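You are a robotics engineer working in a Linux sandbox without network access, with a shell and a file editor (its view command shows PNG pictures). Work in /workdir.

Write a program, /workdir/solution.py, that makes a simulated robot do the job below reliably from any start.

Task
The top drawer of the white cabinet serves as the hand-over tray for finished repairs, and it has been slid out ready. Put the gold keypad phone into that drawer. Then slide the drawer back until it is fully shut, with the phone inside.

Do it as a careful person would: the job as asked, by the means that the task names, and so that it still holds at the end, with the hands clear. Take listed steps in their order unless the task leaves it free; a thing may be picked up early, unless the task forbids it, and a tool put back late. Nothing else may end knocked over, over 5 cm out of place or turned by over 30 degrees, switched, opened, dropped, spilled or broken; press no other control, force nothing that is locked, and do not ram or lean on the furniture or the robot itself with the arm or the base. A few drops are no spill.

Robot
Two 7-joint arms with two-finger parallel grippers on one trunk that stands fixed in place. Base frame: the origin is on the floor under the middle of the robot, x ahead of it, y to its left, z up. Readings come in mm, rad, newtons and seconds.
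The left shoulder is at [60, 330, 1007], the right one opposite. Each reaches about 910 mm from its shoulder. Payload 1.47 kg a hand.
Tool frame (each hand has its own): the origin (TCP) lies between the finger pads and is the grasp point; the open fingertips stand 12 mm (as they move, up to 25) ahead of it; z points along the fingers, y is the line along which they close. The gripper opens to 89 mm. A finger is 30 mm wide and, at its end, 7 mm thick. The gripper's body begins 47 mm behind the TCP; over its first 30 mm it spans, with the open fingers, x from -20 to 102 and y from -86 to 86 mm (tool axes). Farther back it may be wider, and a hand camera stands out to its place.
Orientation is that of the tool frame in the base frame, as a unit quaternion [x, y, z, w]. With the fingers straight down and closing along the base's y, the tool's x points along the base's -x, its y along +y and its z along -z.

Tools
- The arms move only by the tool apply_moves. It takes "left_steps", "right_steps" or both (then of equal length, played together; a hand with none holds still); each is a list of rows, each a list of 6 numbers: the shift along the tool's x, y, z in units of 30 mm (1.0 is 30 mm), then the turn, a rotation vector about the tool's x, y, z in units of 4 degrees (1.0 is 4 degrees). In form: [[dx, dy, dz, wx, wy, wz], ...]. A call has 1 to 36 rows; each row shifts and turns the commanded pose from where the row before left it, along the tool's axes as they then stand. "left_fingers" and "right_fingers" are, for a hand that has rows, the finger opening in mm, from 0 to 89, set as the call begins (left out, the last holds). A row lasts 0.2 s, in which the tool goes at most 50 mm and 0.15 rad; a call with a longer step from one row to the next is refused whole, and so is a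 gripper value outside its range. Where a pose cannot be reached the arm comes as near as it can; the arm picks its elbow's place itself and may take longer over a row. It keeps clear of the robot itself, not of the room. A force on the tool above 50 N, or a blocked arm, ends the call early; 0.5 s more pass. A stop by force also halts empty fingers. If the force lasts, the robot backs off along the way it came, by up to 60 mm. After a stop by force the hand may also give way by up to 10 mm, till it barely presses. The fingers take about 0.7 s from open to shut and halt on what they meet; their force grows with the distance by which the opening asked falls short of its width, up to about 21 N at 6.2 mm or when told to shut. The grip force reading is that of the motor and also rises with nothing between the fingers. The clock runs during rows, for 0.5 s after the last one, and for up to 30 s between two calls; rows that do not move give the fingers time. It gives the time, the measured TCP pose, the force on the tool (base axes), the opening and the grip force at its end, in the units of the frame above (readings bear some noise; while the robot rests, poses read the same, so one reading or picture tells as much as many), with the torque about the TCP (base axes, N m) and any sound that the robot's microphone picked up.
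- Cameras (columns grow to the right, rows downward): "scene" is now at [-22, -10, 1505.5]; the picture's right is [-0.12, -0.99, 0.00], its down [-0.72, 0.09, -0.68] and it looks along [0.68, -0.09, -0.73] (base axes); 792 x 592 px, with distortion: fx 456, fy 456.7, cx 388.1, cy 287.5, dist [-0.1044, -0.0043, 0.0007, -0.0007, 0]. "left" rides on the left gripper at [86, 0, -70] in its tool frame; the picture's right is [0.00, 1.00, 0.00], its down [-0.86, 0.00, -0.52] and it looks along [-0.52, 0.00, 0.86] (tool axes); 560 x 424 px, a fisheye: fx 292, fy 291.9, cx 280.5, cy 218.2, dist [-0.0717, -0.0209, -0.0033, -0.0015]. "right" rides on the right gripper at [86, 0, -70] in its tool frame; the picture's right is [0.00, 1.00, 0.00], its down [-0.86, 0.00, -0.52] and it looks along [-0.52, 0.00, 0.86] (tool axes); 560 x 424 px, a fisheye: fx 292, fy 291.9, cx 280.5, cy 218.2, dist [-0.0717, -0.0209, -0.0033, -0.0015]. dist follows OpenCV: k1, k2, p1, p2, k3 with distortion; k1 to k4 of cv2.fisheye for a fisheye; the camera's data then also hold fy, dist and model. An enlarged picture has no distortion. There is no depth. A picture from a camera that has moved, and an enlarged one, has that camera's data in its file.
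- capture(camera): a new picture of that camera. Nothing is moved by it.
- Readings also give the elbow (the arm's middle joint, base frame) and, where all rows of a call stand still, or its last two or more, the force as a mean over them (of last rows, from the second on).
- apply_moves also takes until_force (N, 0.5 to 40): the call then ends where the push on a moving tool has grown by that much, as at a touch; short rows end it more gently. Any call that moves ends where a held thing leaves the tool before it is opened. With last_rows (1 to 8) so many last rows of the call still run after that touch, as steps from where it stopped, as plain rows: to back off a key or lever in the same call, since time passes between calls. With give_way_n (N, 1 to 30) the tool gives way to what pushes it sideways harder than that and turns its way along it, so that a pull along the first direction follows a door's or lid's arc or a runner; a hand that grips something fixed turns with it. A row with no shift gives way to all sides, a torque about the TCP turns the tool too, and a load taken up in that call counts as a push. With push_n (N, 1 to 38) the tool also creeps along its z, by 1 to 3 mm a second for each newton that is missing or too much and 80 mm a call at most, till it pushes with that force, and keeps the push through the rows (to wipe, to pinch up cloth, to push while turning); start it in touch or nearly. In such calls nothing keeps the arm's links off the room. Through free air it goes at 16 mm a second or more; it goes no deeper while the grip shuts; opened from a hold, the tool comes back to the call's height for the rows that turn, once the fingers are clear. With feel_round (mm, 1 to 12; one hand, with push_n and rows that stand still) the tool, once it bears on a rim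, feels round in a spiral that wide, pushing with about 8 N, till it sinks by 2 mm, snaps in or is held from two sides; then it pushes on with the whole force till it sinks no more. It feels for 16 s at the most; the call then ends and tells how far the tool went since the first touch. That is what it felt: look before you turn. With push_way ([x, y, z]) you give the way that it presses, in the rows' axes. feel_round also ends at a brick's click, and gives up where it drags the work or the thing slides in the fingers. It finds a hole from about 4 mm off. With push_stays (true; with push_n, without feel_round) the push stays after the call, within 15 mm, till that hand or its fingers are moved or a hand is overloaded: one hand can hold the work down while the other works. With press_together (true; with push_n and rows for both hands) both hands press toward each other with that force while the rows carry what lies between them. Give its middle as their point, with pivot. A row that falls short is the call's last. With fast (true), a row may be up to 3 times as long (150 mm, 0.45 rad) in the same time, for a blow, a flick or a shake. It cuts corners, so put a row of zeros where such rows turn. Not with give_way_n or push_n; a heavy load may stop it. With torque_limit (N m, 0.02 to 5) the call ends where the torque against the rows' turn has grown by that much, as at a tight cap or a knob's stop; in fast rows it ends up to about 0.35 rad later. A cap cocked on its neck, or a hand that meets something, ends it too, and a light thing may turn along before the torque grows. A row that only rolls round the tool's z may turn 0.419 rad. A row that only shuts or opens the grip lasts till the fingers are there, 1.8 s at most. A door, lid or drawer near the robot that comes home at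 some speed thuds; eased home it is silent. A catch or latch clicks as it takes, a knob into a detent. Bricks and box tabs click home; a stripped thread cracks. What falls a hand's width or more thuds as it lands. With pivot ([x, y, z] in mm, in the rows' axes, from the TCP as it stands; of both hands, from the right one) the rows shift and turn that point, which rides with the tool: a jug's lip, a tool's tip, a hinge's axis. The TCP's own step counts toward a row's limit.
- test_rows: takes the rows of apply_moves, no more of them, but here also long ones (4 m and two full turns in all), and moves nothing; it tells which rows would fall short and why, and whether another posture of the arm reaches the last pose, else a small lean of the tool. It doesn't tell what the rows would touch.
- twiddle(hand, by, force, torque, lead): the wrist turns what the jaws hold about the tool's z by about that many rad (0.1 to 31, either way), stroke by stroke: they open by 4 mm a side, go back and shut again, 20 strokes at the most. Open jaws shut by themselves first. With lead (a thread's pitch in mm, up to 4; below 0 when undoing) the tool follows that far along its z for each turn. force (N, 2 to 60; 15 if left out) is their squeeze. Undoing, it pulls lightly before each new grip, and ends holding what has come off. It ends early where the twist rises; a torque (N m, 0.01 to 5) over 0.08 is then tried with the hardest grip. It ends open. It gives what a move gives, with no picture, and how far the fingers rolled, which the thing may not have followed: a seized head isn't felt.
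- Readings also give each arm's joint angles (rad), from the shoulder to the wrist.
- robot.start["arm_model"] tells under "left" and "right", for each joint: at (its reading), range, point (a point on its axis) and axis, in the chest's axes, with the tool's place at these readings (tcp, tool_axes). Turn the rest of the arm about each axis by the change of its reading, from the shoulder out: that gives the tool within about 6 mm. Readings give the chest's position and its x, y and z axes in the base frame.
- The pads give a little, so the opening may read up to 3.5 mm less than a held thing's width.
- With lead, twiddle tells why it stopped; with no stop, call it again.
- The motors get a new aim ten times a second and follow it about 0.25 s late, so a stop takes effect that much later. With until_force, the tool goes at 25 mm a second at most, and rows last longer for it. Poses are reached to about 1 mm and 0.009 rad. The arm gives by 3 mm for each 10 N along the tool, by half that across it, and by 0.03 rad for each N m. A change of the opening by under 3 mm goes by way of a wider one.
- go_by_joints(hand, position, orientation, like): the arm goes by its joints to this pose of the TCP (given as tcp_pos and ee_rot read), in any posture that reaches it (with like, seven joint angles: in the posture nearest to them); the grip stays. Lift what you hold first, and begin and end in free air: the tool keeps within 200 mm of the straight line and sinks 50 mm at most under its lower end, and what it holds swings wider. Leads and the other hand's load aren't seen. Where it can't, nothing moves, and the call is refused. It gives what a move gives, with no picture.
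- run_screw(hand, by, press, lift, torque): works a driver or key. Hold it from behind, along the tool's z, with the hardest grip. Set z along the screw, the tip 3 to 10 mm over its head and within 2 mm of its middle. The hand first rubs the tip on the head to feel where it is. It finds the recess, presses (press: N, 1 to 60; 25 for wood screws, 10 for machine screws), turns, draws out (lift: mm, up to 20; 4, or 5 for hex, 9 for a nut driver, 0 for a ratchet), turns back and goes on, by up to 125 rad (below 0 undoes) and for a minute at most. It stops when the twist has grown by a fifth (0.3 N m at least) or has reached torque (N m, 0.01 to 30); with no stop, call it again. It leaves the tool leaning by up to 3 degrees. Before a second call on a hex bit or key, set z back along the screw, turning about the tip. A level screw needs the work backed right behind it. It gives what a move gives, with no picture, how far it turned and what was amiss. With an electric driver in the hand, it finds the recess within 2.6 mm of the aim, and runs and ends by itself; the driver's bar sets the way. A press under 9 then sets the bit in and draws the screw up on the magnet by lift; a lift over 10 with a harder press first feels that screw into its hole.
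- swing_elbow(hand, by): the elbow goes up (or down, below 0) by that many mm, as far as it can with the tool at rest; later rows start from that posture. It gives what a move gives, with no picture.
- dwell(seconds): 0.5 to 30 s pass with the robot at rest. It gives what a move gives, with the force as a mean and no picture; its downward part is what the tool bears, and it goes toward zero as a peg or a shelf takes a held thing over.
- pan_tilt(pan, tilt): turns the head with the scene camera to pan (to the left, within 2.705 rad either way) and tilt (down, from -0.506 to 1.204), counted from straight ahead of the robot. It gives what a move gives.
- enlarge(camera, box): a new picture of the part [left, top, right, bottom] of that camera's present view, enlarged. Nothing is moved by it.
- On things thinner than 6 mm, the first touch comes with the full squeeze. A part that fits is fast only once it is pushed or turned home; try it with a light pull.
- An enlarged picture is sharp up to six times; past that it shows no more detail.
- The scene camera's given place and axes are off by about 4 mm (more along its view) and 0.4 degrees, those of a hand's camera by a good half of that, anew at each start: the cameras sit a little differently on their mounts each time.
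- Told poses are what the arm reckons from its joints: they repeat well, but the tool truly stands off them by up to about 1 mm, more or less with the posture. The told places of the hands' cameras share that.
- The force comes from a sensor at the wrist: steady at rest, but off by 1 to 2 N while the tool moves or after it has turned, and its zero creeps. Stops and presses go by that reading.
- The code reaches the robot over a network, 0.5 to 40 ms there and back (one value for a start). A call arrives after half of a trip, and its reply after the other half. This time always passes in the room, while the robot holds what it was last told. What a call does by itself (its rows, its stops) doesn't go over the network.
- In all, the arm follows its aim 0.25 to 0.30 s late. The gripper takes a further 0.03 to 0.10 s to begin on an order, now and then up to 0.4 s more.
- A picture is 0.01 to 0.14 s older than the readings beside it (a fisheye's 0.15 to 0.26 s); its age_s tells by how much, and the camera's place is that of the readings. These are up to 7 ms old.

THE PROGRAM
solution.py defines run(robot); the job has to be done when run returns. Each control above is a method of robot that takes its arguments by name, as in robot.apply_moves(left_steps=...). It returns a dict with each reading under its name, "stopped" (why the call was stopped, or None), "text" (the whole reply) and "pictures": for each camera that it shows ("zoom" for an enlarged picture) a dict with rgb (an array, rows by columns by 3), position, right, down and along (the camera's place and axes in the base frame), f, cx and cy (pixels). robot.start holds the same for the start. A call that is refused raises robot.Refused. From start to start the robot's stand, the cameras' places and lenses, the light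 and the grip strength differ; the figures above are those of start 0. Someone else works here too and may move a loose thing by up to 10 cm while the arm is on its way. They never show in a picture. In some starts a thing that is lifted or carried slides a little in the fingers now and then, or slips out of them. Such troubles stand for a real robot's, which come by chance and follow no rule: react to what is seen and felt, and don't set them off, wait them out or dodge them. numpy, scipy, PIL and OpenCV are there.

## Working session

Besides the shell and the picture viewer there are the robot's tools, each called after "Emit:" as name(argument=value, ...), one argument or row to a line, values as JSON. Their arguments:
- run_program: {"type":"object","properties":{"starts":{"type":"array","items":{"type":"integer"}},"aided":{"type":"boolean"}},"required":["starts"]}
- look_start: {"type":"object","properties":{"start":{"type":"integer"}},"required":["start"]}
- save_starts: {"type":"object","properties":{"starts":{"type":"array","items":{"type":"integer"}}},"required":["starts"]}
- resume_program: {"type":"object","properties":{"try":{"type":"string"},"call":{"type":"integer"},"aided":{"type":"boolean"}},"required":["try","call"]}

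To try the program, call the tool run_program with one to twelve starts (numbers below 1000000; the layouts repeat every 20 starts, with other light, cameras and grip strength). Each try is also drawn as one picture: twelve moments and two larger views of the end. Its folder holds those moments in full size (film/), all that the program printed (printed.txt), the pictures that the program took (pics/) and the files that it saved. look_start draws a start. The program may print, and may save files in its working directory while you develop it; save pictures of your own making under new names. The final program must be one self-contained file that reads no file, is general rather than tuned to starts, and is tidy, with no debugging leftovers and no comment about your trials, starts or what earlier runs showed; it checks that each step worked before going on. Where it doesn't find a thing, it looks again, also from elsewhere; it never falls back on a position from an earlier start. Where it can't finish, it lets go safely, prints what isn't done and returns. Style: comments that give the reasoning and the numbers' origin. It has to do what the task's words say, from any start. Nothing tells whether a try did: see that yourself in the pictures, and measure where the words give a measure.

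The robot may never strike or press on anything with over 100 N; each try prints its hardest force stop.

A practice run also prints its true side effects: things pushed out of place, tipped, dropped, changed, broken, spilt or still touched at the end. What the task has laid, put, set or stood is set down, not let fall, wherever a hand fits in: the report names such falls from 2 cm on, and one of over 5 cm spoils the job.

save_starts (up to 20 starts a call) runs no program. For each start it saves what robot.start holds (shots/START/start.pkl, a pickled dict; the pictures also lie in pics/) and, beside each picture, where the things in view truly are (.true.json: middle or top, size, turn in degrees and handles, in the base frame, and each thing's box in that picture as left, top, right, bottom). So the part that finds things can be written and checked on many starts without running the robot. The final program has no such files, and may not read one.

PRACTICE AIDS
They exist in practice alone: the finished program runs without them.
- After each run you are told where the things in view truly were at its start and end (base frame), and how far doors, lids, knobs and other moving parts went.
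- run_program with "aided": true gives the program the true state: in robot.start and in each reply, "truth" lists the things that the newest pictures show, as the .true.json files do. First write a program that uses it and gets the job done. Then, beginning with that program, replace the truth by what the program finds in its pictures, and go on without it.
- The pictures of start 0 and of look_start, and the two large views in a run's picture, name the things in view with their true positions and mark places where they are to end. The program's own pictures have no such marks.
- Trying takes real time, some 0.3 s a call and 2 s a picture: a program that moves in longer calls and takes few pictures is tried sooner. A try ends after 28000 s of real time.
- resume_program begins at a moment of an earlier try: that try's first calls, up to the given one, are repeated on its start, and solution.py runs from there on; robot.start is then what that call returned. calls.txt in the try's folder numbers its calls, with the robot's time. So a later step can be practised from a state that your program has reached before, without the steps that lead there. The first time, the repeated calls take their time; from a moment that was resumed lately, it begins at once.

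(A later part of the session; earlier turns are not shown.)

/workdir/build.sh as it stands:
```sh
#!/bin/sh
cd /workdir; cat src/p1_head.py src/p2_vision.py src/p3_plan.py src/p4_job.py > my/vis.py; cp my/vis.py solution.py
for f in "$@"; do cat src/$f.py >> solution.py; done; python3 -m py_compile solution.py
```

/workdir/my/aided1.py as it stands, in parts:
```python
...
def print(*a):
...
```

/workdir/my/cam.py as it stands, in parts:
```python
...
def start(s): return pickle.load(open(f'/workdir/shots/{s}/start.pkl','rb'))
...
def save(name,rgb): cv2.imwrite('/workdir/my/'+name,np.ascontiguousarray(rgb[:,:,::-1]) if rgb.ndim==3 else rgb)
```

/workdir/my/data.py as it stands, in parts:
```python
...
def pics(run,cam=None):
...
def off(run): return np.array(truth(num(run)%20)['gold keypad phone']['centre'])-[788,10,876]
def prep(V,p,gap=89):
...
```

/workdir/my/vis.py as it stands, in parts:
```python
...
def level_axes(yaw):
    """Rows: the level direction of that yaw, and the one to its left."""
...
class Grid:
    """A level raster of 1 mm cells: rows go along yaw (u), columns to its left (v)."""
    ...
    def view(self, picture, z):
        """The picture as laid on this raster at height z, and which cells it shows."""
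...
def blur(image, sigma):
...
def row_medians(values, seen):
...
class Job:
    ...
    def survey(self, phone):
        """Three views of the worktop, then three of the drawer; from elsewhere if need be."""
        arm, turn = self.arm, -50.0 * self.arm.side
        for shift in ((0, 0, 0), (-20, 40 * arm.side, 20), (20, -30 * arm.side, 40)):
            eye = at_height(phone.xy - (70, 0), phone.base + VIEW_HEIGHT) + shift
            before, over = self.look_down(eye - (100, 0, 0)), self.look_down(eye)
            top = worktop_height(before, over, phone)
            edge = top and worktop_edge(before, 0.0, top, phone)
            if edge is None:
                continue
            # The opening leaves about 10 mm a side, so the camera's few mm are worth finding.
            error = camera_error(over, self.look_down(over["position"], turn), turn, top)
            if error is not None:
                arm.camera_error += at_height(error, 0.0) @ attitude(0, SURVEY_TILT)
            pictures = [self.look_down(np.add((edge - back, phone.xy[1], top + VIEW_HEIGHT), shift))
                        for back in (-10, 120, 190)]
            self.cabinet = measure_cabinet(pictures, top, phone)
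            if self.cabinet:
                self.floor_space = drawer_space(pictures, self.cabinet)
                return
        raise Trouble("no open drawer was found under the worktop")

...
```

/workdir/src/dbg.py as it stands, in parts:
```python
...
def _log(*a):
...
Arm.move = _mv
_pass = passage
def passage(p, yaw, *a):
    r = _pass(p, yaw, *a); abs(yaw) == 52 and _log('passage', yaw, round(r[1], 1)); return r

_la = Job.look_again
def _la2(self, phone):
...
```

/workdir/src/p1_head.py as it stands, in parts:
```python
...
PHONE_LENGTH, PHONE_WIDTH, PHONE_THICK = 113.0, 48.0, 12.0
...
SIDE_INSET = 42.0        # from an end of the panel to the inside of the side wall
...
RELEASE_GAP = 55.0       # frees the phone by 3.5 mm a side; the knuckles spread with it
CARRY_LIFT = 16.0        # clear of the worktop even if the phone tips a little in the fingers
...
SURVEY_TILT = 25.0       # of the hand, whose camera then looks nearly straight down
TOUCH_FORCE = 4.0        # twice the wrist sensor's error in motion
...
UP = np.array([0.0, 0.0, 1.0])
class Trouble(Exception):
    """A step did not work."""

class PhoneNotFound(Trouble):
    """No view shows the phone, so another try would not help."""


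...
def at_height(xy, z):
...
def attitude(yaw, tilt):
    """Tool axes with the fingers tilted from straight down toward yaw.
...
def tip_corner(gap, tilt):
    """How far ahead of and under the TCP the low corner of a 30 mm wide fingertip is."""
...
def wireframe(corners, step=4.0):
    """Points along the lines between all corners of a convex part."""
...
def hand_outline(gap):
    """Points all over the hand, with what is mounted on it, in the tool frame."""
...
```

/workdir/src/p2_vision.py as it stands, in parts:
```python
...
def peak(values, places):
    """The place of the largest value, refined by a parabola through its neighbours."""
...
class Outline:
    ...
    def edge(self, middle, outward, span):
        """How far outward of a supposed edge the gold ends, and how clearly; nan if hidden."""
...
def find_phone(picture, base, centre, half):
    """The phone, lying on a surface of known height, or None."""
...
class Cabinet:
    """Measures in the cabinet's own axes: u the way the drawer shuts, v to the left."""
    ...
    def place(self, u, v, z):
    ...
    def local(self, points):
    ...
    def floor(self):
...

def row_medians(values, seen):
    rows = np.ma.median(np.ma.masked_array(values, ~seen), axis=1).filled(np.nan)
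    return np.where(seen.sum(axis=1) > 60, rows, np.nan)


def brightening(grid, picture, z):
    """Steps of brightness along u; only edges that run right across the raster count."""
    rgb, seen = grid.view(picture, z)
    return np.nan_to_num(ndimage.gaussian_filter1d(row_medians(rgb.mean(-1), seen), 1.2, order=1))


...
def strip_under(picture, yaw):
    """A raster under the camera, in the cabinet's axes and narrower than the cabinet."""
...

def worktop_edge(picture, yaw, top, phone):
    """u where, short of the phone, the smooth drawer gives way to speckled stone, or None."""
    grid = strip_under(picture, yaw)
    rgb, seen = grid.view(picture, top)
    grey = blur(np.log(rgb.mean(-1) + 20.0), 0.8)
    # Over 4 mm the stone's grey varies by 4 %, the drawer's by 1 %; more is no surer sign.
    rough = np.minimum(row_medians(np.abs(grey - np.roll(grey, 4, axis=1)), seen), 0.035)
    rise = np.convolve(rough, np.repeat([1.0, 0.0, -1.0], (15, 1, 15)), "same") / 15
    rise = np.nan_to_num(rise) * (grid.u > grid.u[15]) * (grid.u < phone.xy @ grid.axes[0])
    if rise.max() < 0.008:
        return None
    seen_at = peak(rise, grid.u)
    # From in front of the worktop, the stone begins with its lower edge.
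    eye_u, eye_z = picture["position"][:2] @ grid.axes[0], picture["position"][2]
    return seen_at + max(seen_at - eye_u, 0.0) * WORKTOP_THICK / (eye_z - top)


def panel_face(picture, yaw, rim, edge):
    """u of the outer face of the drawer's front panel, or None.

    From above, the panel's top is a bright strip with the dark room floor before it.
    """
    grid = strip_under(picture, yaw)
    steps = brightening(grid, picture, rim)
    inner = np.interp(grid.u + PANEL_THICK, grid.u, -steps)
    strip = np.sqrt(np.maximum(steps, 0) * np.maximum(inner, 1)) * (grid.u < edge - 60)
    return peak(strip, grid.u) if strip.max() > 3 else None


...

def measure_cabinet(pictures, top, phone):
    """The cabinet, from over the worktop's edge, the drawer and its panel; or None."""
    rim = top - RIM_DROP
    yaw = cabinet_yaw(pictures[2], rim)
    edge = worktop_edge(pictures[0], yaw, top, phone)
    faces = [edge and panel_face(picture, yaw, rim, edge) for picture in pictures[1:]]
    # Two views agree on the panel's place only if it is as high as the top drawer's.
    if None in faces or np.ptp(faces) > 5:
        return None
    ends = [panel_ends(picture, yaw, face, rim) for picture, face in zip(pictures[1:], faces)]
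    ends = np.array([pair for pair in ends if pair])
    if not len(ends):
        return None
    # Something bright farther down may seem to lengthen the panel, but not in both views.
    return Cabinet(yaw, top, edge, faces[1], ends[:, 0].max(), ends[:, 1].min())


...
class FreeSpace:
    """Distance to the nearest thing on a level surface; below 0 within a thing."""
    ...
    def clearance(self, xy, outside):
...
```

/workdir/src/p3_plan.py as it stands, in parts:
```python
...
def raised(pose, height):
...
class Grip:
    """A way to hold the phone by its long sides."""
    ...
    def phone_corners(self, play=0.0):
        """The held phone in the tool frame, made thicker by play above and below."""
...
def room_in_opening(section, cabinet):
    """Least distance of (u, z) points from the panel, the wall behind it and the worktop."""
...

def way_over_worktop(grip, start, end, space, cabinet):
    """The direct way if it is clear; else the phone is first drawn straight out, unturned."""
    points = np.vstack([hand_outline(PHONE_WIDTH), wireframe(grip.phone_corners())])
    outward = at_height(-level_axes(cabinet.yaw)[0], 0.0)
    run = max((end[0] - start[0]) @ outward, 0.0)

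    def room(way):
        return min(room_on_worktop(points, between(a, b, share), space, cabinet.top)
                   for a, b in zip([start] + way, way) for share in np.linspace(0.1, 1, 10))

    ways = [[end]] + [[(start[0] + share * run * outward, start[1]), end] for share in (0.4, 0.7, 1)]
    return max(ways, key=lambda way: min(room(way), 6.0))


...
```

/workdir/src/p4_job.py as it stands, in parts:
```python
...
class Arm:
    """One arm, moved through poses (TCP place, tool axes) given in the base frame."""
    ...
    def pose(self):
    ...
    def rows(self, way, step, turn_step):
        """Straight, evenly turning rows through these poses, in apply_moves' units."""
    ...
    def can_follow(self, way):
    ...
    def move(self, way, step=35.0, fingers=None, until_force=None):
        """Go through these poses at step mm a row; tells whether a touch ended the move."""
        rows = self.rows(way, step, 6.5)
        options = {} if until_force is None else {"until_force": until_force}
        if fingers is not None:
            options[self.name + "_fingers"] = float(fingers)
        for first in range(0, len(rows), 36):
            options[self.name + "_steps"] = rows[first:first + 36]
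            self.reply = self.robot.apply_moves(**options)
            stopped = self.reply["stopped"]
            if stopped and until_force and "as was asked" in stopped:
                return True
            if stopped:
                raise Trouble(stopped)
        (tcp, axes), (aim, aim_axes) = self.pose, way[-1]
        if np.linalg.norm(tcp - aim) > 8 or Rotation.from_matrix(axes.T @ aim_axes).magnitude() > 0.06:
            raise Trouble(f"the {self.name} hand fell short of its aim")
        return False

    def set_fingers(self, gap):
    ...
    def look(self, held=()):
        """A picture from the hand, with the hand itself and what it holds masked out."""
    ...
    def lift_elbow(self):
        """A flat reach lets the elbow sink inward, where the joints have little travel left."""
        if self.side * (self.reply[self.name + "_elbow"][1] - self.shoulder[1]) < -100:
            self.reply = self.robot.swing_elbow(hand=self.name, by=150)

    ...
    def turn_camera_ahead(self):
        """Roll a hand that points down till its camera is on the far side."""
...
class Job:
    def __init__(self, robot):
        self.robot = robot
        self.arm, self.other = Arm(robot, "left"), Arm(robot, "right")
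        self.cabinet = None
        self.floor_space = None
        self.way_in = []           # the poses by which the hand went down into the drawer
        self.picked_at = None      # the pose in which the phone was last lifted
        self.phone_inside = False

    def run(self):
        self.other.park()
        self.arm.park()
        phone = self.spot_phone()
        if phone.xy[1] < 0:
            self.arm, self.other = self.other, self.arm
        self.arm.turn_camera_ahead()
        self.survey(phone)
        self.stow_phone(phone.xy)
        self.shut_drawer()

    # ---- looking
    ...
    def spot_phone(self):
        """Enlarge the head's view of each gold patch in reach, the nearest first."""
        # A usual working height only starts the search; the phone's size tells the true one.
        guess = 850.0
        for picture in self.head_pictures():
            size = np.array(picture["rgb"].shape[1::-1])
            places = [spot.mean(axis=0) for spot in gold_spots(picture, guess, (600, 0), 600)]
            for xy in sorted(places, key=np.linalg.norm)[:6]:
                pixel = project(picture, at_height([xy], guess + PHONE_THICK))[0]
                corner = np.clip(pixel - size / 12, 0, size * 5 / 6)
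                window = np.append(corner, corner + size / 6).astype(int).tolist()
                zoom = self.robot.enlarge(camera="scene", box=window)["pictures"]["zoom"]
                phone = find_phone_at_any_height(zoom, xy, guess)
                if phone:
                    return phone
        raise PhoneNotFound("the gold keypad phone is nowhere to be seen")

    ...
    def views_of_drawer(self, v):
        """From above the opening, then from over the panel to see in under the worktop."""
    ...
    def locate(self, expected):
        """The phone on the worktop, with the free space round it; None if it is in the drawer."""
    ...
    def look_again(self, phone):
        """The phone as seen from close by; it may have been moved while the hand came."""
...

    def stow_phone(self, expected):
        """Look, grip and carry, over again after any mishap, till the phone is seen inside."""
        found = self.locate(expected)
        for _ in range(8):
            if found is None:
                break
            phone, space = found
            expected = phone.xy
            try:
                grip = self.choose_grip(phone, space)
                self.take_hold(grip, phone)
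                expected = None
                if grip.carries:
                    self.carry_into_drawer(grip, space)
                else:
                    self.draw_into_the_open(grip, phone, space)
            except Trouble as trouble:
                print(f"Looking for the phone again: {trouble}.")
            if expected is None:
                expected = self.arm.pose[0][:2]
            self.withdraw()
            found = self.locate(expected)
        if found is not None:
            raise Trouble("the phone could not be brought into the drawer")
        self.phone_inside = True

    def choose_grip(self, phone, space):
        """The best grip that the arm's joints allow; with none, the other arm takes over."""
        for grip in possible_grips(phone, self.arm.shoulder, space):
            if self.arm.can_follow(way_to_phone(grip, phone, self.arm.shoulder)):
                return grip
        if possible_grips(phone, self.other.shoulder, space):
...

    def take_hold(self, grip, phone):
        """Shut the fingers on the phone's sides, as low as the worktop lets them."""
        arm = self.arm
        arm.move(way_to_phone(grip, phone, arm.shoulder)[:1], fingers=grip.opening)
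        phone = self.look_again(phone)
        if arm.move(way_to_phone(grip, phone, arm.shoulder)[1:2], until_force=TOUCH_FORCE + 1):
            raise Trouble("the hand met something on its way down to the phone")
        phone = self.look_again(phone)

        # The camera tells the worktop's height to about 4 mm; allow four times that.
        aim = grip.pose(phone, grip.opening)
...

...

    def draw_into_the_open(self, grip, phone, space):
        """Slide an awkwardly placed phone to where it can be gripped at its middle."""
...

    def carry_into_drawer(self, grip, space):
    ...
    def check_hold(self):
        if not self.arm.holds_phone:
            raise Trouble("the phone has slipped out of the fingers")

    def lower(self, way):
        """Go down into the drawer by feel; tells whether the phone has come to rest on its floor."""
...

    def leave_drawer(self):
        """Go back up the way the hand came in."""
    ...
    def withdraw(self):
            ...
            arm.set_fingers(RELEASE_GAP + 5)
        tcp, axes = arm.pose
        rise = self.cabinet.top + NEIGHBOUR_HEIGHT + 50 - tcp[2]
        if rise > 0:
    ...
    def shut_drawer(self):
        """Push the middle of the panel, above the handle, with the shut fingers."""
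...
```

Emit:
run_program(
  starts=[20,25],
  aided=true,
)

```text
start 20: the program ran to its end; ended at 80 s after 65 calls; force stops 0; side effects: none; picture: runs/010_start20/film.png
truly, at the start (base frame, mm): gold keypad phone middle [788.0, 10.0, 876.0], turned -90.0 degrees; top spares cabinet drawer inside top [736.0, 40.0, 728.0], turned -90.0 degrees; top spares cabinet drawer middle [672.0, 40.0, 744.0], slid to 200.0 (shut 0.0, open 445.0); insulating tape middle [600.0, -120.0, 738.0], turned -90.0 degrees; yellow dead cell tub middle [760.0, -175.0, 900.0], turned -90.0 degrees; phone end key middle [779.0, -5.0, 882.0], slid to -0.0 (shut 0.0, open 1.0); parcel scale tare button middle [714.0, 175.0, 889.0], slid to -0.0 (shut 0.0, open 2.0); nylon pry stick middle [576.0, 160.0, 731.0], turned -82.0 degrees
truly, at the end (base frame, mm): gold keypad phone middle [697.0, 7.0, 876.0], turned -87.0 degrees; top spares cabinet drawer inside top [736.0, 40.0, 728.0], turned -90.0 degrees; top spares cabinet drawer middle [672.0, 40.0, 744.0], slid to 200.0 (shut 0.0, open 445.0); phone ok key middle [688.0, 6.0, 882.0], slid to -0.0 (shut 0.0, open 1.0); phone call key middle [687.0, 21.0, 882.0], slid to -0.0 (shut 0.0, open 1.0); phone two key middle [675.0, 6.0, 882.0], slid to -0.0 (shut 0.0, open 1.0); phone end key middle [688.0, -8.0, 882.0], slid to -0.0 (shut 0.0, open 1.0); phone one key middle [675.0, 20.0, 882.0], slid to -0.0 (shut 0.0, open 1.0); phone three key middle [676.0, -9.0, 882.0], slid to -0.0 (shut 0.0, open 1.0); phone five key middle [666.0, 5.0, 882.0], slid to -0.0 (shut 0.0, open 1.0); phone four key middle [665.0, 20.0, 882.0], slid to -0.0 (shut 0.0, open 1.0); phone six key middle [667.0, -10.0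, 882.0], slid to -0.0 (shut 0.0, open 1.0); phone eight key middle [657.0, 5.0, 882.0], slid to -0.0 (shut 0.0, open 1.0); phone seven key middle [656.0, 19.0, 882.0], slid to -0.0 (shut 0.0, open 1.0); phone nine key middle [658.0, -10.0, 882.0], slid to -0.0 (shut 0.0, open 1.0); phone zero key middle [648.0, 4.0, 882.0], slid to -0.0 (shut 0.0, open 1.0)
truly, parts that move: top spares cabinet drawer slides from 0 (shut) to 445 (open) mm: 200 at the start, 200 to 200 on the way, 200 at the end; phone end key slides from 0 (shut) to 1 (open) mm: -0 at the start, -0 to -0 on the way, -0 at the end; parcel scale tare button slides from 0 (shut) to 2 (open) mm: -0 at the start, -0 to -0 on the way, -0 at the end; phone zero key slides from 0 (shut) to 1 (open) mm: -0 at the start, -0 to -0 on the way, -0 at the end; phone star key slides from 0 (shut) to 1 (open) mm: -0 at the start, -0 to -0 on the way, -0 at the end; phone hash key slides from 0 (shut) to 1 (open) mm: -0 at the start, -0 to -0 on the way, -0 at the end; phone eight key slides from 0 (shut) to 1 (open) mm: -0 at the start, -0 to -0 on the way, -0 at the end; phone seven key slides from 0 (shut) to 1 (open) mm: -0 at the start, -0 to -0 on the way, -0 at the end
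Looking for the phone again: the phone has slipped out of the fingers.
Not done: the phone is not in the drawer, and the drawer is not shut (stopped in row 4 (left hand): the held thing left the tool; the commanded pose is now the measured one).

start 25: the program ran to its end; ended at 496 s after 375 calls; force stops 0; side effects: keypad phone was dropped, not set down; gold keypad phone was let fall 12 cm into its place; picture: runs/010_start25/film.png
truly, at the start (base frame, mm): gold keypad phone middle [738.0, -40.0, 876.0], turned -90.0 degrees; top spares cabinet drawer inside top [686.0, -10.0, 728.0], turned -90.0 degrees; top spares cabinet drawer middle [622.0, -10.0, 744.0], slid to 200.0 (shut 0.0, open 445.0); parcel scale tare button middle [664.0, 125.0, 889.0], slid to -0.0 (shut 0.0, open 2.0); nylon pry stick middle [526.0, 110.0, 731.0], turned -82.0 degrees; marker pen middle [600.0, 110.0, 737.0], turned -85.0 degrees; yellow dead cell tub middle [710.0, -225.0, 900.0], turned -90.0 degrees; phone call key middle [729.0, -25.0, 882.0], slid to -0.0 (shut 0.0, open 1.0); parcel scale middle [750.0, 180.0, 879.0], turned -90.0 degrees; phone ok key middle [729.0, -40.0, 882.0], slid to -0.0 (shut 0.0, open 1.0); insulating tape middle [550.0, -170.0, 738.0], turned -90.0 degrees; phone end key middle [729.0, -55.0, 882.0], slid to -0.0 (shut 0.0, open 1.0)
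truly, at the end (base frame, mm): gold keypad phone middle [718.0, -43.0, 735.0], turned -123.0 degrees; top spares cabinet drawer middle [822.0, -10.0, 744.0], slid to -0.0 (shut 0.0, open 445.0); parcel scale tare button middle [662.0, 131.0, 889.0], slid to -0.0 (shut 0.0, open 2.0); parcel scale middle [750.0, 183.0, 879.0], turned -92.0 degrees; yellow dead cell tub middle [718.0, -247.0, 900.0], turned -90.0 degrees; phone end key middle [717.0, -61.0, 729.0], slid to -0.0 (shut 0.0, open 1.0); phone ok key middle [725.0, -48.0, 729.0], slid to -0.0 (shut 0.0, open 1.0); phone call key middle [733.0, -36.0, 729.0], slid to -0.0 (shut 0.0, open 1.0); phone three key middle [728.0, -67.0, 729.0], slid to -0.0 (shut 0.0, open 1.0); phone two key middle [736.0, -55.0, 729.0], slid to -0.0 (shut 0.0, open 1.0); phone six key middle [736.0, -72.0, 729.0], slid to -0.0 (shut 0.0, open 1.0); phone one key middle [744.0, -43.0, 729.0], slid to -0.0 (shut 0.0, open 1.0); phone five key middle [744.0, -60.0, 729.0], slid to -0.0 (shut 0.0, open 1.0); nylon pry stick middle [726.0, 110.0, 731.0], turned -82.0 degrees; phone nine key middle [743.0, -77.0, 729.0], slid to -0.0 (shut 0.0, open 1.0); phone four key middle [751.0, -48.0, 729.0], slid to -0.0 (shut 0.0, open 1.0)
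truly, parts that move: top spares cabinet drawer slides from 0 (shut) to 445 (open) mm: 200 at the start, -0 to 200 on the way, -0 at the end; parcel scale tare button slides from 0 (shut) to 2 (open) mm: -0 at the start, -0 to -0 on the way, -0 at the end; phone call key slides from 0 (shut) to 1 (open) mm: -0 at the start, -0 to -0 on the way, -0 at the end; phone ok key slides from 0 (shut) to 1 (open) mm: -0 at the start, -0 to -0 on the way, -0 at the end; phone end key slides from 0 (shut) to 1 (open) mm: -0 at the start, -0 to -0 on the way, -0 at the end; phone zero key slides from 0 (shut) to 1 (open) mm: -0 at the start, -0 to -0 on the way, -0 at the end; phone hash key slides from 0 (shut) to 1 (open) mm: -0 at the start, -0 to -0 on the way, -0 at the end; phone star key slides from 0 (shut) to 1 (open) mm: -0 at the start, -0 to -0 on the way, -0 at the end
Looking for the phone again: stopped in row 9 (right hand): the held thing left the tool; the commanded pose is now the measured one.
Looking for the phone again: stopped in row 8 (right hand): the held thing left the tool; the commanded pose is now the measured one.
Not done: the drawer is not shut (the drawer does not go fully home).
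```

```bash
cd /workdir; cat > my/sh.sh <<'E'
for r in /workdir/runs/$1*; do echo $r; grep -E 'CASE|RESULT|SHOVE|choose_grip|LOOK|MOVED|CANNOT|ELBOW' $r/log.txt | sed "s/\.0\b//g; s/'gold keypad '/P/; s/, 'yellow dead .*//; s/, 'parcel scale.*//; s/choose_grip Grip//; s/RESULT ok.*/ok/; s/turn=//; s/tilt=//; s/back=//; s/opening=//" | cut -c1-220 | tr '\n' ' ' | sed 's/CASE/\nCASE/g'; echo; done
E
sh my/sh.sh 010
```

```text
/workdir/runs/010_start20

CASE (-95, 0, 0) {P: ([695, 10, 876], -90)} (0, 40, 0, 68) 
/workdir/runs/010_start25

CASE (-95, 0, 0) {P: ([644, -39, 876], -89)} (180, 40, 0, 68) ok ELBOW [220, -228.8, 1236.9] [220, -228.9, 1235.9] None 
CASE (0, 95, 0) {P: ([739, 56, 876], -91)} ((15), 50, 44, 74) (180, 40, 0, 68) ok 
CASE (0, -85, 0) {P: ([741, -121, 876], -87)} (0, 58, 44, 59) ELBOW [118.1, -161.3, 1244.9] [117.8, -159.9, 1244] None (0, 40, 0, 68) ELBOW [174, -172, 1231.9] [195.9, -215.9, 1246.2] None ok 
CASE (95, 0, 0) {P: ([835, -38, 876], -90) (0, 40, 0, 68) ELBOW [188.2, -204, 1244.1] [203.1, -232.1, 1249.1] None ok MOVED yellow dead cell tub [  5. -14.   0.] before 327.2 
CASE (70, -70, 0) {P: ([810, -109, 876], -90) (0, 40, 0, 68) ELBOW [186, -199.1, 1243] [198, -223.1, 1248] None ok 
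CASE (70, 70, 10) {P: ([810, 33, 876], -80) (180, 40, 0, 68) ok 
CASE (-60, 0, 45) {P: ([678, -39, 876], -44)} (0, 40, 0, 68) RESULT in the drawer MOVED nylon pry stick [200.   0.   0.] before 494.2 MOVED parcel scale [0. 3. 0.] before 496.3 
```

```bash
cd /workdir; f() { sed 's/ el \[[^]]*\]//; s/\([0-9]\.[0-9]\)[0-9]*/\1/g; s/stopped in row \([0-9]*\)[^g]*changed by as much as w*/STOP\1/; s/ F \[[^]]*\]//; s/; the commanded *p*//' | cut -c1-200; }; grep measure_cab runs/010*/log.txt runs/009*/log.txt | f; grep -B1 'left the tool' runs/010_start25/log.txt | f; tail -7 runs/010_start25/log.txt | f | sed 's/\[(\[.*//' | head -4; tail -4 runs/010_start20/log.txt | f; grep -n 'capture' runs/010_start25/calls.txt | tail -2; cd my; python3 - <<'E'
from data import *
save('a.png',pics('010_start25','hand')[-1]['rgb'])
E
```

```text
runs/010_start20/log.txt:measure_cabinet Cabinet(yaw=(-0.2), top=(866.7), edge=(648.2), face=(477.3), right=(-256.5), left=(341.4))
runs/010_start25/log.txt:measure_cabinet Cabinet(yaw=(-0.0), top=(873.3), edge=(608.1), face=(429.3), right=(-306.2), left=(291.4))
runs/009_start20/log.txt:measure_cabinet Cabinet(yaw=(-0.2), top=(868.0), edge=(648.0), face=(477.2), right=(-255.0), left=(340.9))
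runs/009_start25/log.txt:measure_cabinet Cabinet(yaw=(-0.1), top=(873.7), edge=(598.9), face=(428.5), right=(-304.9), left=(291.0))
mv r 125.7 [687.3  54.4 900.3] -> [687.6, 54.4, 900.6] {'fingers': 0}  gap 50.0  [([741.0, 56.0, 876.0], -92.0, 90)]
mv r 128.1 [647.  -27.9 903.6] -> [654.2, -14.7, 904.4] {'step': 12.0} stopped in row 9 (right hand): the held thing left the toolgap 0.0  [([730.0, 13.0, 876.0], -92.0, 90)]
--
mv r 462.2 [677.6 -43.  913.1] -> [677.4, -42.7, 913.1] {'step': 8.0}  gap 47.9  [([678.0, -39.0, 892.0], -44.0, 90)]
mv r 464.7 [535.3 -43.2 913. ] -> [535.6, -43.9, 913.2] {'step': 20.0} stopped in row 8 (right hand): the held thing left the toolgap 0.0  [([518.0, -43.0, 735.0], -123.0, 90)]
mv r 488.9 [630.2  -7.6 798.8] -> [600.0, -6.6, 798.6] {'step': 2.0, 'until_force': 15.0} stopped in row 5 (right hand): the force on the tool changed by as much as  gap 0.0  
mv r 490.6 [630.2  -7.6 798.8] -> [600.0, -6.6, 798.6] {'step': 2.0, 'until_force': 20.0} stopped in row 6 (right hand): the force on the tool changed by as much as  gap 0.0  
mv r 492.6 [630.2  -7.6 798.8] -> [600.0, -6.9, 798.9] {'step': 2.0, 'until_force': 25.0} stopped in row 7 (right hand): the force on the tool changed by as much as  gap 0.0  
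MOVED nylon pry stick [200.   0.   0.] before 494.2
passage -52.0 9.6
mv l 77.6 [690.2   9.  913.6] -> [690.3, 9.0, 913.9] {'step': 8.0}  gap 48.0  [([697.0, 7.0, 876.0], -87.0, 90)]
mv l 78.7 [690.3   9.  985.6] -> [690.3, 9.7, 946.7] {'step': 25.0} stopped in row 4 (left hand): the held thing left the tool gap 0.0  [([697.0, 7.0, 876.0], -87.0, 90)]
mv l 79.7 [690.3   9.7 985.6] -> [689.1, 7.6, 984.2] {'step': 25.0}  gap 0.0  [([697.0, 7.0, 876.0], -87.0, 90)]
354:354 454.4 s capture
364:364 469.8 s capture
```

View /workdir/my/a.png

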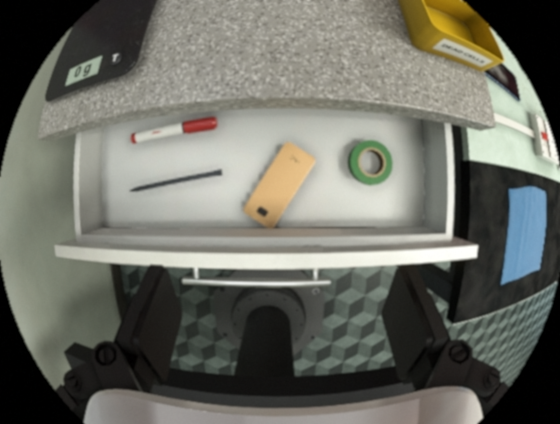

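```bash
cd /workdir/my; python3 - <<'E'
from data import *
import vis as V
T=[]
for run in ('010_start25','009_start25','010_start20'):
    p=prep(V,pics(run,'hand')[3]); e=650+off(run)[0]
    g=V.Grid((0,p['position'][1]),0,(e-24,e+36),(-200,200)); rgb,seen=g.view(p,872); T.append(rgb[::-1,::-1])
    grey=V.blur(np.log(rgb.mean(-1)+20),.8); r=V.row_medians(np.abs(grey-np.roll(grey,4,1)),seen)
    print(p['position'].round(),(r[::2]*1000).astype(int).tolist())
save('a.png',cv2.resize(np.vstack(T).astype(np.uint8),None,fx=2,fy=2))
E
```

```text
[ 544.  -39. 1134.] [12, 14, 14, 15, 15, 18, 19, 12, 12, 15, 15, 18, 23, 31, 32, 35, 29, 29, 31, 37, 37, 38, 33, 31, 36, 31, 38, 40, 34, 29]
[ 614.  -40. 1135.] [7, 6, 7, 6, 6, 6, 6, 6, 7, 7, 8, 9, 21, 28, 31, 31, 23, 28, 31, 31, 32, 34, 29, 26, 31, 30, 35, 35, 31, 26]
[ 663.   14. 1127.] [7, 7, 7, 7, 7, 8, 6, 6, 7, 8, 9, 10, 25, 31, 30, 28, 27, 27, 34, 31, 36, 31, 29, 32, 30, 32, 36, 33, 29, 25]
```

View /workdir/my/a.png

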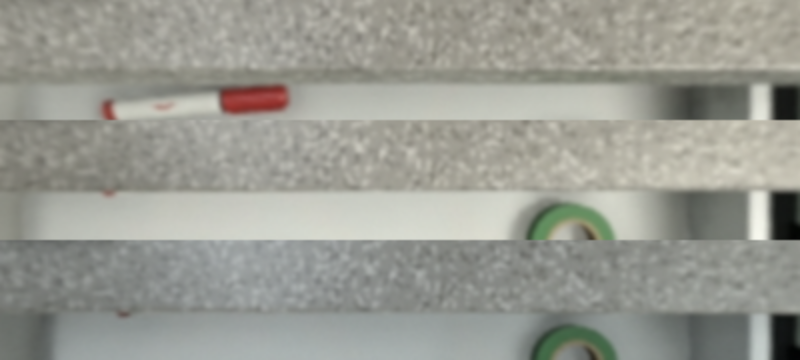

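```bash
cd /workdir && python3 - <<'E'
p='src/p2_vision.py'; s=open(p).read()
a=s.index('def worktop_edge'); b=s.index('def panel_face')
s=s[:a]+'''def worktop_edge(picture, yaw, top):
    """u where the smooth drawer gives way to speckled stone, or None."""
    grid = strip_under(picture, yaw)
    rgb, seen = grid.view(picture, top)
    grey = blur(np.log(rgb.mean(-1) + 20.0), 0.8)
    # A second difference over 4 mm answers to the speckle, and not to shading.
    rough = row_medians(np.abs(2 * grey - np.roll(grey, 4, axis=1) - np.roll(grey, -4, axis=1)), seen)
    after, before = (np.convolve(rough, np.repeat(window, (12, 1, 12)), "same") / 12
                     for window in ((1, 0, 0), (0, 0, 1)))
    rise = np.nan_to_num(after - before) * (grid.u > grid.u[12])
    # The stone is at least twice as rough as the drawer, whatever lies in it.
    rise *= ndimage.binary_dilation(after > 2 * before, iterations=3)
    return peak(rise, grid.u) if rise.max() > 0.012 else None


'''+s[b:]
s=s.replace('''def measure_cabinet(pictures, top, phone):''','''def measure_cabinet(pictures, top):''')
s=s.replace('''    edge = worktop_edge(pictures[0], yaw, top, phone)
    faces = [edge and panel_face(picture, yaw, rim, edge) for picture in pictures[1:]]
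''','''    edge = worktop_edge(pictures[0], yaw, top)
    # Only from nearly above does the worktop's front side not blur its edge.
    if edge is None or abs(edge - pictures[0]["position"][:2] @ level_axes(yaw)[0]) > 60:
        return None
    faces = [panel_face(picture, yaw, rim, edge) for picture in pictures[1:]]
''')
open(p,'w').write(s)
p='src/p4_job.py'; s=open(p).read()
s=s.replace("worktop_edge(before, 0.0, top, phone)","worktop_edge(before, 0.0, top)").replace("measure_cabinet(pictures, top, phone)","measure_cabinet(pictures, top)").replace("(-10, 120, 190)","(-20, 120, 190)")
open(p,'w').write(s)
E
./build.sh dbg; cd my; cat > t8.py <<'E'
from data import *
import vis as V,sys
R=[]
for d in sorted(sum([glob.glob(f'/workdir/runs/{x}*') for x in sys.argv[1:]],[])):
    run=d.split('/')[-1]; e=650+off(run)[0]
    for p in pics(run,'hand'):
        du=p['position'][0]-e
        if p['position'][2]>1095 and -140<du<90 and p['right'][1]<-.99:
            x=V.worktop_edge(prep(V,p),0,870); R.append((du,np.nan if x is None else x-e))
            if x is None or not -20<x-e<5: print(run,p['position'].round(),x and x-e)
R=np.array(R)
for a,b in((-140,-70),(-70,-10),(-10,45),(45,90)):
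    r=R[(R[:,0]>a)&(R[:,0]<=b),1]; print(a,b,len(r),np.nanmean(r).round(1),np.nanstd(r).round(1),np.nanmin(r).round(1),np.nanmax(r).round(1))
E
python3 t8.py 006_start13 007 008 009 010
```

```text
006_start13 [ 475.  -36. 1099.] -176.24752147011327
008_start23 [ 559.   11. 1130.] -170.99339855657428
008_start27 [ 508.   69. 1124.] -169.6511167757693
008_start28 [ 517.  -27. 1126.] -183.11047370343152
008_start28 [ 489.   40. 1148.] -178.0501701729305
008_start29 [ 572.   13. 1132.] -167.5699866374689
009_start20 [ 534.   15. 1128.] -176.7856671296306
009_start20 [ 563.   37. 1134.] -170.82068669126375
009_start20 [ 563.   29. 1134.] -170.9918185066095
009_start20 [ 564.   28. 1136.] -171.121797050481
009_start20 [ 564.   28. 1136.] -171.11648669129488
009_start20 [ 564.   29. 1134.] -170.6773590403575
009_start20 [ 563.   28. 1135.] -170.8566379713884
009_start20 [ 564.   28. 1136.] -171.37319164094032
009_start20 [ 563.   30. 1135.] -170.96413881748077
009_start25 [ 484.  -40. 1135.] -177.47177917152135
009_start25 [ 668.  -40. 1130.] -21.51898325007346
010_start20 [ 534.   15. 1127.] -176.70054496230773
010_start20 [ 719.    9. 1129.] -22.391799680225404
010_start25 [ 668.  -41. 1129.] -21.380495818399027
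-140 -70 46 -70.8 78.5 -183.1 -7.8
-70 -10 16 -1.4 1.8 -5.3 0.8
-10 45 28 -0.1 0.6 -1.9 1.3
45 90 57 -0.6 5.1 -22.4 2.2
```

```bash
cd /workdir && python3 - <<'E'
p='src/p2_vision.py'; s=open(p).read()
a=s.index('    # A second difference over'); b=s.index('def panel_face')
s=s[:a]+'''    # A second difference over 4 mm answers to the speckle, and not to shading.  Things
    # in the drawer answer too, but only in places, and the stone goes on for long.
    ripple = np.abs(2 * grey - np.roll(grey, 4, axis=1) - np.roll(grey, -4, axis=1))
    rough = row_medians(ndimage.median_filter(ripple, size=(1, 25)), seen)
    windows = np.lib.stride_tricks.sliding_window_view(rough, 73)
    before, after = windows[:, :12].mean(axis=1), windows[:, 13:].reshape(-1, 5, 12).mean(axis=2)
    rise = np.nan_to_num(after[:, 0] - before) * (after.min(axis=1) > 1.5 * before + 0.005)
    return peak(rise, grid.u[12:]) if rise.max() > 0.012 else None


'''+s[b:]
open(p,'w').write(s)
E
./build.sh dbg; cd my; python3 t8.py 006_start13 007 008 009 010
```

```text
009_start20 [ 718.   12. 1130.] -24.419039928913094
009_start25 [ 668.  -40. 1130.] -22.44975155293946
010_start20 [ 719.    9. 1129.] -22.669933366775467
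010_start25 [ 668.  -41. 1129.] -20.745050287991717
-140 -70 46 -11.3 2.5 -17.2 -6.2
-70 -10 16 -1.3 1.8 -5.6 1.4
-10 45 28 -0.1 0.6 -2.0 1.3
45 90 57 -0.9 6.1 -24.4 3.2
```

```bash
cd /workdir/my; python3 - <<'E'
from data import *
import vis as V
for i,p in enumerate(pics('010_start20','hand')):
    x=V.worktop_edge(prep(V,p),0,870)
    if p['position'][2]>1095 and p['position'][0]>700 and x and x<635: print(i); save('a.png',p['rgb'][120:])
E
```

```text
10
```

View /workdir/my/a.png

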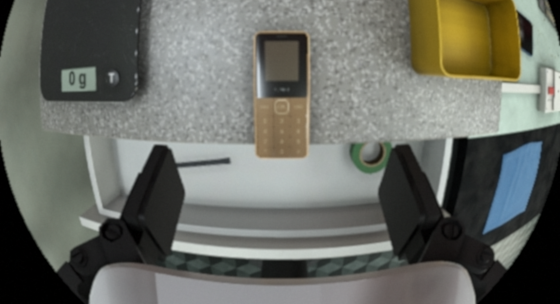

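```bash
cd /workdir && python3 - <<'E'
p='src/p2_vision.py'; s=open(p).read()
a=s.index('def row_medians'); b=s.index('def brightening')
s=s[:a]+'''def row_quantiles(values, seen, share):
    """For each row that is seen over more than 60 mm, the value that this share lies below."""
    ranked, counts = np.sort(np.where(seen, values, np.nan), axis=1), seen.sum(axis=1)
    return np.where(counts > 60, ranked[np.arange(len(counts)), (share * counts).astype(int)], np.nan)


'''+s[b:]
s=s.replace('''    return np.nan_to_num(ndimage.gaussian_filter1d(row_medians(rgb.mean(-1), seen), 1.2, order=1))
''','''    rows = row_quantiles(rgb.mean(-1), seen, 0.5)
    return np.nan_to_num(ndimage.gaussian_filter1d(rows, 1.2, order=1))
''')
s=s.replace("row_medians(ndimage.median_filter(ripple, size=(1, 25)), seen)","row_quantiles(ndimage.median_filter(ripple, size=(1, 25)), seen, 0.35)")
open(p,'w').write(s)

p='src/p3_plan.py'; s=open(p).read()
a=s.index('def passage'); b=s.index('def way_over_worktop')
s=s[:a]+'''def passage(points, axes, landing, cabinet):
    """The TCP's (u, z) from the floor up to carrying height, and the least room on the way.

    landing is the TCP's lowest (u, z); with None for u, the roomiest is taken.
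    """
    turned = points @ axes.T
    section = np.unique(np.round([cabinet.local(turned)[:, 0], turned[:, 2]]).T, axis=0)
    us = np.arange(cabinet.face + 30, cabinet.edge + 60, 2.0)
    # The lowest 20 mm are plumb, so that the open fingers leave the phone where it is.
    heights = landing[1] + np.append(0, np.linspace(20, cabinet.top + CARRY_LIFT - cabinet.floor, 11))
    rooms = [room_in_opening(section + at_height(us[:, None], z)[:, None], cabinet) for z in heights]

    # The cheapest way from level to level: tight places cost much, swerving a little.
    swerve = ((us[:, None] - us) / 60) ** 2 + 1e9 * (np.abs(us[:, None] - us) > 16)
    cost = np.exp(3 - rooms[0] / 3) + np.exp(3 - rooms[1] / 3)
    if landing[0] is not None:
        cost += 1e9 * (np.abs(us - landing[0]) > 1)
    sources = []
    for room in rooms[2:]:
        sources.append((cost + swerve).argmin(axis=1))
        cost = (cost + swerve).min(axis=1) + np.exp(3 - room / 3)
    cells = [cost.argmin()]
    for source in reversed(sources):
        cells.insert(0, source[cells[0]])
    cells.insert(0, cells[0])
    least = min(room[cell] for room, cell in zip(rooms, cells)) if cost.min() < 1e9 else -np.inf
    return list(zip(us[cells], heights)), least


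def room_on_floor(points, pose, space, cabinet):
    """How far these points of the tool stay from the drawer's sides and from what lies in it."""
    placed = points @ pose[1].T + pose[0]
    sunk = cabinet.local(placed[placed[:, 2] < cabinet.rim + 10])[:, 1]
    # Nothing that lies in the drawer is taller than its 20 mm roll of tape.
    return min(sunk.min() - cabinet.right - SIDE_INSET, cabinet.left - SIDE_INSET - sunk.max(),
               space.clearance(placed[placed[:, 2] < cabinet.floor + 25, :2], 1000.0))


def way_into_drawer(grip, side, near_v, cabinet, space):
    """Poses from above the opening down to a free place on the drawer's floor.

    The hand is about as long, with its camera, and as wide, with its knuckles, as
    the opening is deep.  It fits on the diagonal, leaning toward its own shoulder.
    """
    points = np.vstack([hand_outline(RELEASE_GAP), wireframe(grip.phone_corners(play=6.0))])
    landing = None, cabinet.floor + tip_corner(PHONE_WIDTH, grip.tilt)[1]
    attitudes = [attitude(cabinet.yaw - side * yaw, grip.tilt) for yaw in range(44, 61, 4)]
    (path, room), axes = max(((passage(points, axes, landing, cabinet), axes) for axes in attitudes),
                             key=lambda option: option[0][1])
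    if room < 2:
        raise Trouble("the hand does not fit through the drawer's opening")

    def merit(v):
        landed = cabinet.place(path[0][0], v, path[0][1]), axes
        return min(room_on_floor(points, landed, space, cabinet), 30.0) - 0.02 * abs(v - near_v)

    v = max(np.arange(cabinet.right, cabinet.left, 4.0), key=merit)
    return [(cabinet.place(u, v, z), axes) for u, z in reversed(path)]


def ways_to_fallen_phone(phone, cabinet, space):
    """Grips on a phone that lies in the drawer, each with its poses down to it; roomiest first."""
    opening = 59
    points, options = hand_outline(opening), []
    for turn, tilt in itertools.product((0, -8, 8, 180, 172, 188), range(0, 51, 10)):
        def room_at_floor(grip):
            tcp, axes = grip.pose(phone, opening)
            placed = points @ axes.T + tcp
            section = np.column_stack([cabinet.local(placed)[:, 0], placed[:, 2]])
            return min(room_in_opening(section, cabinet), room_on_floor(points, (tcp, axes), space, cabinet))

        grip = max((Grip(turn, tilt, back, opening) for back in (0, 12, -12, 24, -24, 36, -36)),
                   key=lambda grip: min(room_at_floor(grip), 10.0))
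        if room_at_floor(grip) < 2:
            continue
        tcp, axes = grip.pose(phone, opening)
        u, v = cabinet.local(tcp)
        path, room = passage(points, axes, (u, tcp[2]), cabinet)
        if room >= 2:
            merit = min(room, room_at_floor(grip), 10.0) - abs(grip.back) / 12 - (turn % 180 != 0)
            options.append((merit, grip, [(cabinet.place(u, v, z), axes) for u, z in reversed(path)]))
    return [option[1:] for option in sorted(options, key=lambda option: -option[0])]


'''+s[b:]
open(p,'w').write(s)

p='src/p4_job.py'; s=open(p).read()
s=s.replace('''        rows = self.rows(way, step, 6.5)
''','''        rows, holding = self.rows(way, step, 6.5), self.holds_phone
''')
s=s.replace('''            if stopped:
                raise Trouble(stopped)
''','''            if stopped and "left the tool" in stopped:
                if holding:
                    raise Slipped()
                # The late report of a slip that the grip force has already shown.
                return self.move(way, step, fingers, until_force)
            if stopped:
                raise Trouble(stopped)
''')
s=s.replace('''raise Trouble("the phone has slipped out of the fingers")''','raise Slipped()')
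s=s.replace("- self.shoulder[1]) < -100","- self.shoulder[1]) < -150")
a=s.index('    def stow_phone'); b=s.index('    def choose_grip')
s=s[:a]+'''    def stow_phone(self, expected):
        """Look, grip and carry, over again after any mishap, till the phone is seen inside."""
        found, set_down = self.locate(expected), False
        for _ in range(10):
            if found is None:
                break
            phone, space = found
            try:
                grip = self.choose_grip(phone, space)
                self.take_hold(grip, phone)
                if grip.carries:
                    self.carry_into_drawer(grip, space)
                else:
                    self.draw_into_the_open(grip, phone, space)
                expected, set_down = self.arm.pose[0][:2], grip.carries
            except Trouble as trouble:
                print(f"Looking for the phone again: {trouble}.")
                expected, set_down = (phone.xy + self.arm.pose[0][:2]) / 2, False
            self.withdraw()
            found = self.locate(expected)
        if found is not None:
            raise Trouble("the phone could not be brought into the drawer")
        self.phone_inside = True
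        if not set_down:
            print("The phone has fallen into the drawer.")
            if not self.take_up_fallen_phone(self.cabinet.local(expected)[1]):
                print("Not done: it could not be taken up and set down; it lies as it fell.")

'''+s[b:]
a=s.index('    def leave_drawer'); b=s.index('        tcp, axes = arm.pose\n        rise')
s=s[:a]+'''    def take_up_fallen_phone(self, v):
        """Lift a phone that has fallen in and lay it flat and free; tells whether that worked."""
        arm, cabinet = self.arm, self.cabinet
        for view in 2 * self.views_of_drawer(v):
            arm.turn_camera_ahead()
            arm.move([view], fingers=89)
            picture = arm.look()
            phone = find_phone(picture, cabinet.floor, picture["position"], 300)
            if phone is None:
                continue
            for grip, way in ways_to_fallen_phone(phone, cabinet, self.floor_space):
                approach = [raised(way[0], 100), way[0]]
                if way[0][1][0, 0] < 0:
                    approach.insert(0, (approach[0][0], attitude(-90 * arm.side, 0)))
                if arm.can_follow(approach + way[1:]):
                    break
            else:
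                return False
            try:
                arm.move(approach, fingers=grip.opening)
                self.lift_and_lay(grip, way)
                return True
            except Trouble as trouble:
                print(f"Looking for the phone again: {trouble}.")
            finally:
                self.withdraw()
        return False

    def lift_and_lay(self, grip, way):
        arm, self.way_in = self.arm, way
        if arm.move(way[1:-1], until_force=TOUCH_FORCE + 1):
            raise Trouble("the hand met something on its way down to the phone")
        self.pinch(grip, way[-1])
        self.picked_at = None
        try:
            arm.move([raised(arm.pose, 22)], step=8.0)
            self.check_hold()
            if not self.lower(way[-3:]):
                raise Trouble("the phone did not come to rest on the floor")
        finally:
            self.way_in = way
            arm.set_fingers(RELEASE_GAP)

    def leave_drawer(self):
        """Go back up the way the hand came in."""
        height = self.arm.pose[0][2]
        way_out = [pose for pose in reversed(self.way_in) if pose[0][2] > height + 3]
        if way_out:
            self.arm.move(way_out, step=12.0)
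        self.way_in = []

    def withdraw(self):
        """Get the hand clear and empty; a phone that it still holds goes back on the worktop."""
        arm = self.arm
        try:
            self.leave_drawer()
            if arm.holds_phone:
                height = max(arm.pose[0][2] - self.picked_at[0][2], 3)
                arm.move([raised(self.picked_at, height)], step=20.0)
                self.check_hold()
                arm.move([raised(self.picked_at, -8)], step=3.0, until_force=TOUCH_FORCE)
                arm.set_fingers(RELEASE_GAP + 5)
        except Slipped:
            self.leave_drawer()
'''+s[b:]
s=s.replace("        self.picked_at = None\n        try:","        try:")
a=s.index('        # The camera tells the worktop'); b=s.index('    def draw_into_the_open')
s=s[:a]+'''        early = self.pinch(grip, grip.pose(phone, grip.opening))
        self.picked_at = arm.pose
        if grip.carries:
            # Out in the open it was the worktop that they touched; that corrects the camera.
            self.cabinet.top += early
            arm.camera_error -= early * UP @ attitude(0, SURVEY_TILT)

    def pinch(self, grip, aim):
        """Feel down to the surface and shut the fingers; gives how far over aim they touched."""
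        arm = self.arm
        # The camera tells heights to about 4 mm; allow four times that.
        if not arm.move([raised(aim, -16)], step=3.0, until_force=TOUCH_FORCE):
            raise Trouble("the fingers found no surface beside the phone")
        early = arm.pose[0][2] - aim[0][2]
        if early > 16:
            raise Trouble("a finger came down on something")

        # The tips move ahead as they shut; rise by just that much.
        advance = tip_corner(PHONE_WIDTH, grip.tilt)[1] - tip_corner(grip.opening, grip.tilt)[1]
        arm.move([raised(aim, early + advance)])
        arm.set_fingers(0)
        if not arm.holds_phone:
            arm.set_fingers(grip.opening)
            raise Trouble("the fingers did not shut on the phone's sides")
        return early

'''+s[b:]
s=s.replace("        phone = self.look_again(phone)\n\n        early","        phone = self.look_again(phone)\n        early")
s=s.replace('''        self.stow_phone(phone.xy)
        self.shut_drawer()''','''        self.stow_phone(phone.xy)
        self.arm.turn_camera_ahead()
        self.shut_drawer()''')
open(p,'w').write(s)
p='src/p1_head.py'; s=open(p).read()
s=s.replace('''class PhoneNotFound(Trouble):
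    """No view shows the phone, so another try would not help."""
''','''class Slipped(Trouble):
    def __init__(self):
        super().__init__("the phone has slipped out of the fingers")
''')
open(p,'w').write(s)
p='src/p4_job.py'; s=open(p).read(); open(p,'w').write(s.replace('PhoneNotFound','Trouble'))
p='src/dbg.py'; s=open(p).read()
a=s.index('_pass = passage'); b=s.index('_la = Job')
s=s[:a]+s[b:]
open(p,'w').write(s)
E
cat > src/fallen.py <<'E'

def _run(self):
    self.arm, self.other = self.other, self.arm
    self.cabinet = Cabinet(0.0, 870.0, 600.0, 429.3, -306.0, 291.0)
    g = Grid((0, 0), 0, (470, 640), (-260, 240)); self.floor_space = FreeSpace(g, np.linalg.norm(g.xy - (550, -170), axis=-1) < 35)
    print(self.take_up_fallen_phone(-40.0))
    self.arm.turn_camera_ahead(); self.shut_drawer()
Job.run = _run
_ll = Job.lift_and_lay
def _ll2(self, grip, way): _log('choose_grip', grip); return _ll(self, grip, way)
Job.lift_and_lay = _ll2
_ai = Arm.__init__
def _ai2(self, robot, name):
    robot.start.setdefault('arm_model', {n: {'point': [[60, s * 330, 0]]} for n, s in (('left', 1), ('right', -1))})
    _ai(self, robot, name)
Arm.__init__ = _ai2
E
./build.sh dbg fallen; cd my; python3 t8.py 006_start13 007 008 009 010
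```

```text
-140 -70 46 -11.5 2.5 -17.3 -6.7
-70 -10 16 -1.7 2.0 -5.9 0.6
-10 45 28 -0.0 0.6 -2.1 1.3
45 90 57 0.5 0.9 -2.0 2.0
```

Emit:
resume_program(
  try="010_start25",
  call=363,
  aided=true,
)

```text
start 25: the program ran to its end; ended at 533 s after 27 calls; force stops 0; side effects: keypad phone was dropped, not set down; gold keypad phone was let fall 7 cm into its place; picture: runs/011_start25/film.png
truly, at the start (base frame, mm): gold keypad phone middle [738.0, -40.0, 876.0], turned -90.0 degrees; top spares cabinet drawer inside top [686.0, -10.0, 728.0], turned -90.0 degrees; top spares cabinet drawer middle [622.0, -10.0, 744.0], slid to 200.0 (shut 0.0, open 445.0); parcel scale tare button middle [664.0, 125.0, 889.0], slid to -0.0 (shut 0.0, open 2.0); nylon pry stick middle [526.0, 110.0, 731.0], turned -82.0 degrees; marker pen middle [600.0, 110.0, 737.0], turned -85.0 degrees; yellow dead cell tub middle [710.0, -225.0, 900.0], turned -90.0 degrees; phone call key middle [729.0, -25.0, 882.0], slid to -0.0 (shut 0.0, open 1.0); parcel scale middle [750.0, 180.0, 879.0], turned -90.0 degrees; phone ok key middle [729.0, -40.0, 882.0], slid to -0.0 (shut 0.0, open 1.0); insulating tape middle [550.0, -170.0, 738.0], turned -90.0 degrees; phone end key middle [729.0, -55.0, 882.0], slid to -0.0 (shut 0.0, open 1.0)
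truly, at the end (base frame, mm): gold keypad phone middle [720.0, -40.0, 735.0], turned -123.0 degrees; top spares cabinet drawer middle [822.0, -10.0, 744.0], slid to 0.0 (shut 0.0, open 445.0); parcel scale tare button middle [662.0, 131.0, 889.0], slid to -0.0 (shut 0.0, open 2.0); nylon pry stick middle [726.0, 110.0, 731.0], turned -82.0 degrees; insulating tape middle [750.0, -170.0, 738.0], turned -90.0 degrees; parcel scale middle [750.0, 183.0, 879.0], turned -92.0 degrees; marker pen middle [800.0, 110.0, 737.0], turned -85.0 degrees; yellow dead cell tub middle [718.0, -247.0, 900.0], turned -90.0 degrees; second spares cabinet drawer middle [822.0, -10.0, 609.0], slid to 0.0 (shut 0.0, open 445.0)
truly, parts that move: top spares cabinet drawer slides from 0 (shut) to 445 (open) mm: 200 at the start, -0 to 200 on the way, 0 at the end; parcel scale tare button slides from 0 (shut) to 2 (open) mm: -0 at the start, -0 to -0 on the way, -0 at the end; phone call key slides from 0 (shut) to 1 (open) mm: -0 at the start, -0 to -0 on the way, -0 at the end; phone ok key slides from 0 (shut) to 1 (open) mm: -0 at the start, -0 to -0 on the way, -0 at the end; phone end key slides from 0 (shut) to 1 (open) mm: -0 at the start, -0 to -0 on the way, -0 at the end; second right small parts cabinet drawer slides from 0 (shut) to 125 (open) mm: 0 at the start, 0 to 0 on the way, 0 at the end; third right small parts cabinet drawer slides from 0 (shut) to 125 (open) mm: 0 at the start, 0 to 0 on the way, 0 at the end; third third small parts cabinet drawer slides from 0 (shut) to 125 (open) mm: 0 at the start, 0 to 0 on the way, 0 at the end
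True
Done: the phone lies in the top drawer, and the drawer is shut.
```

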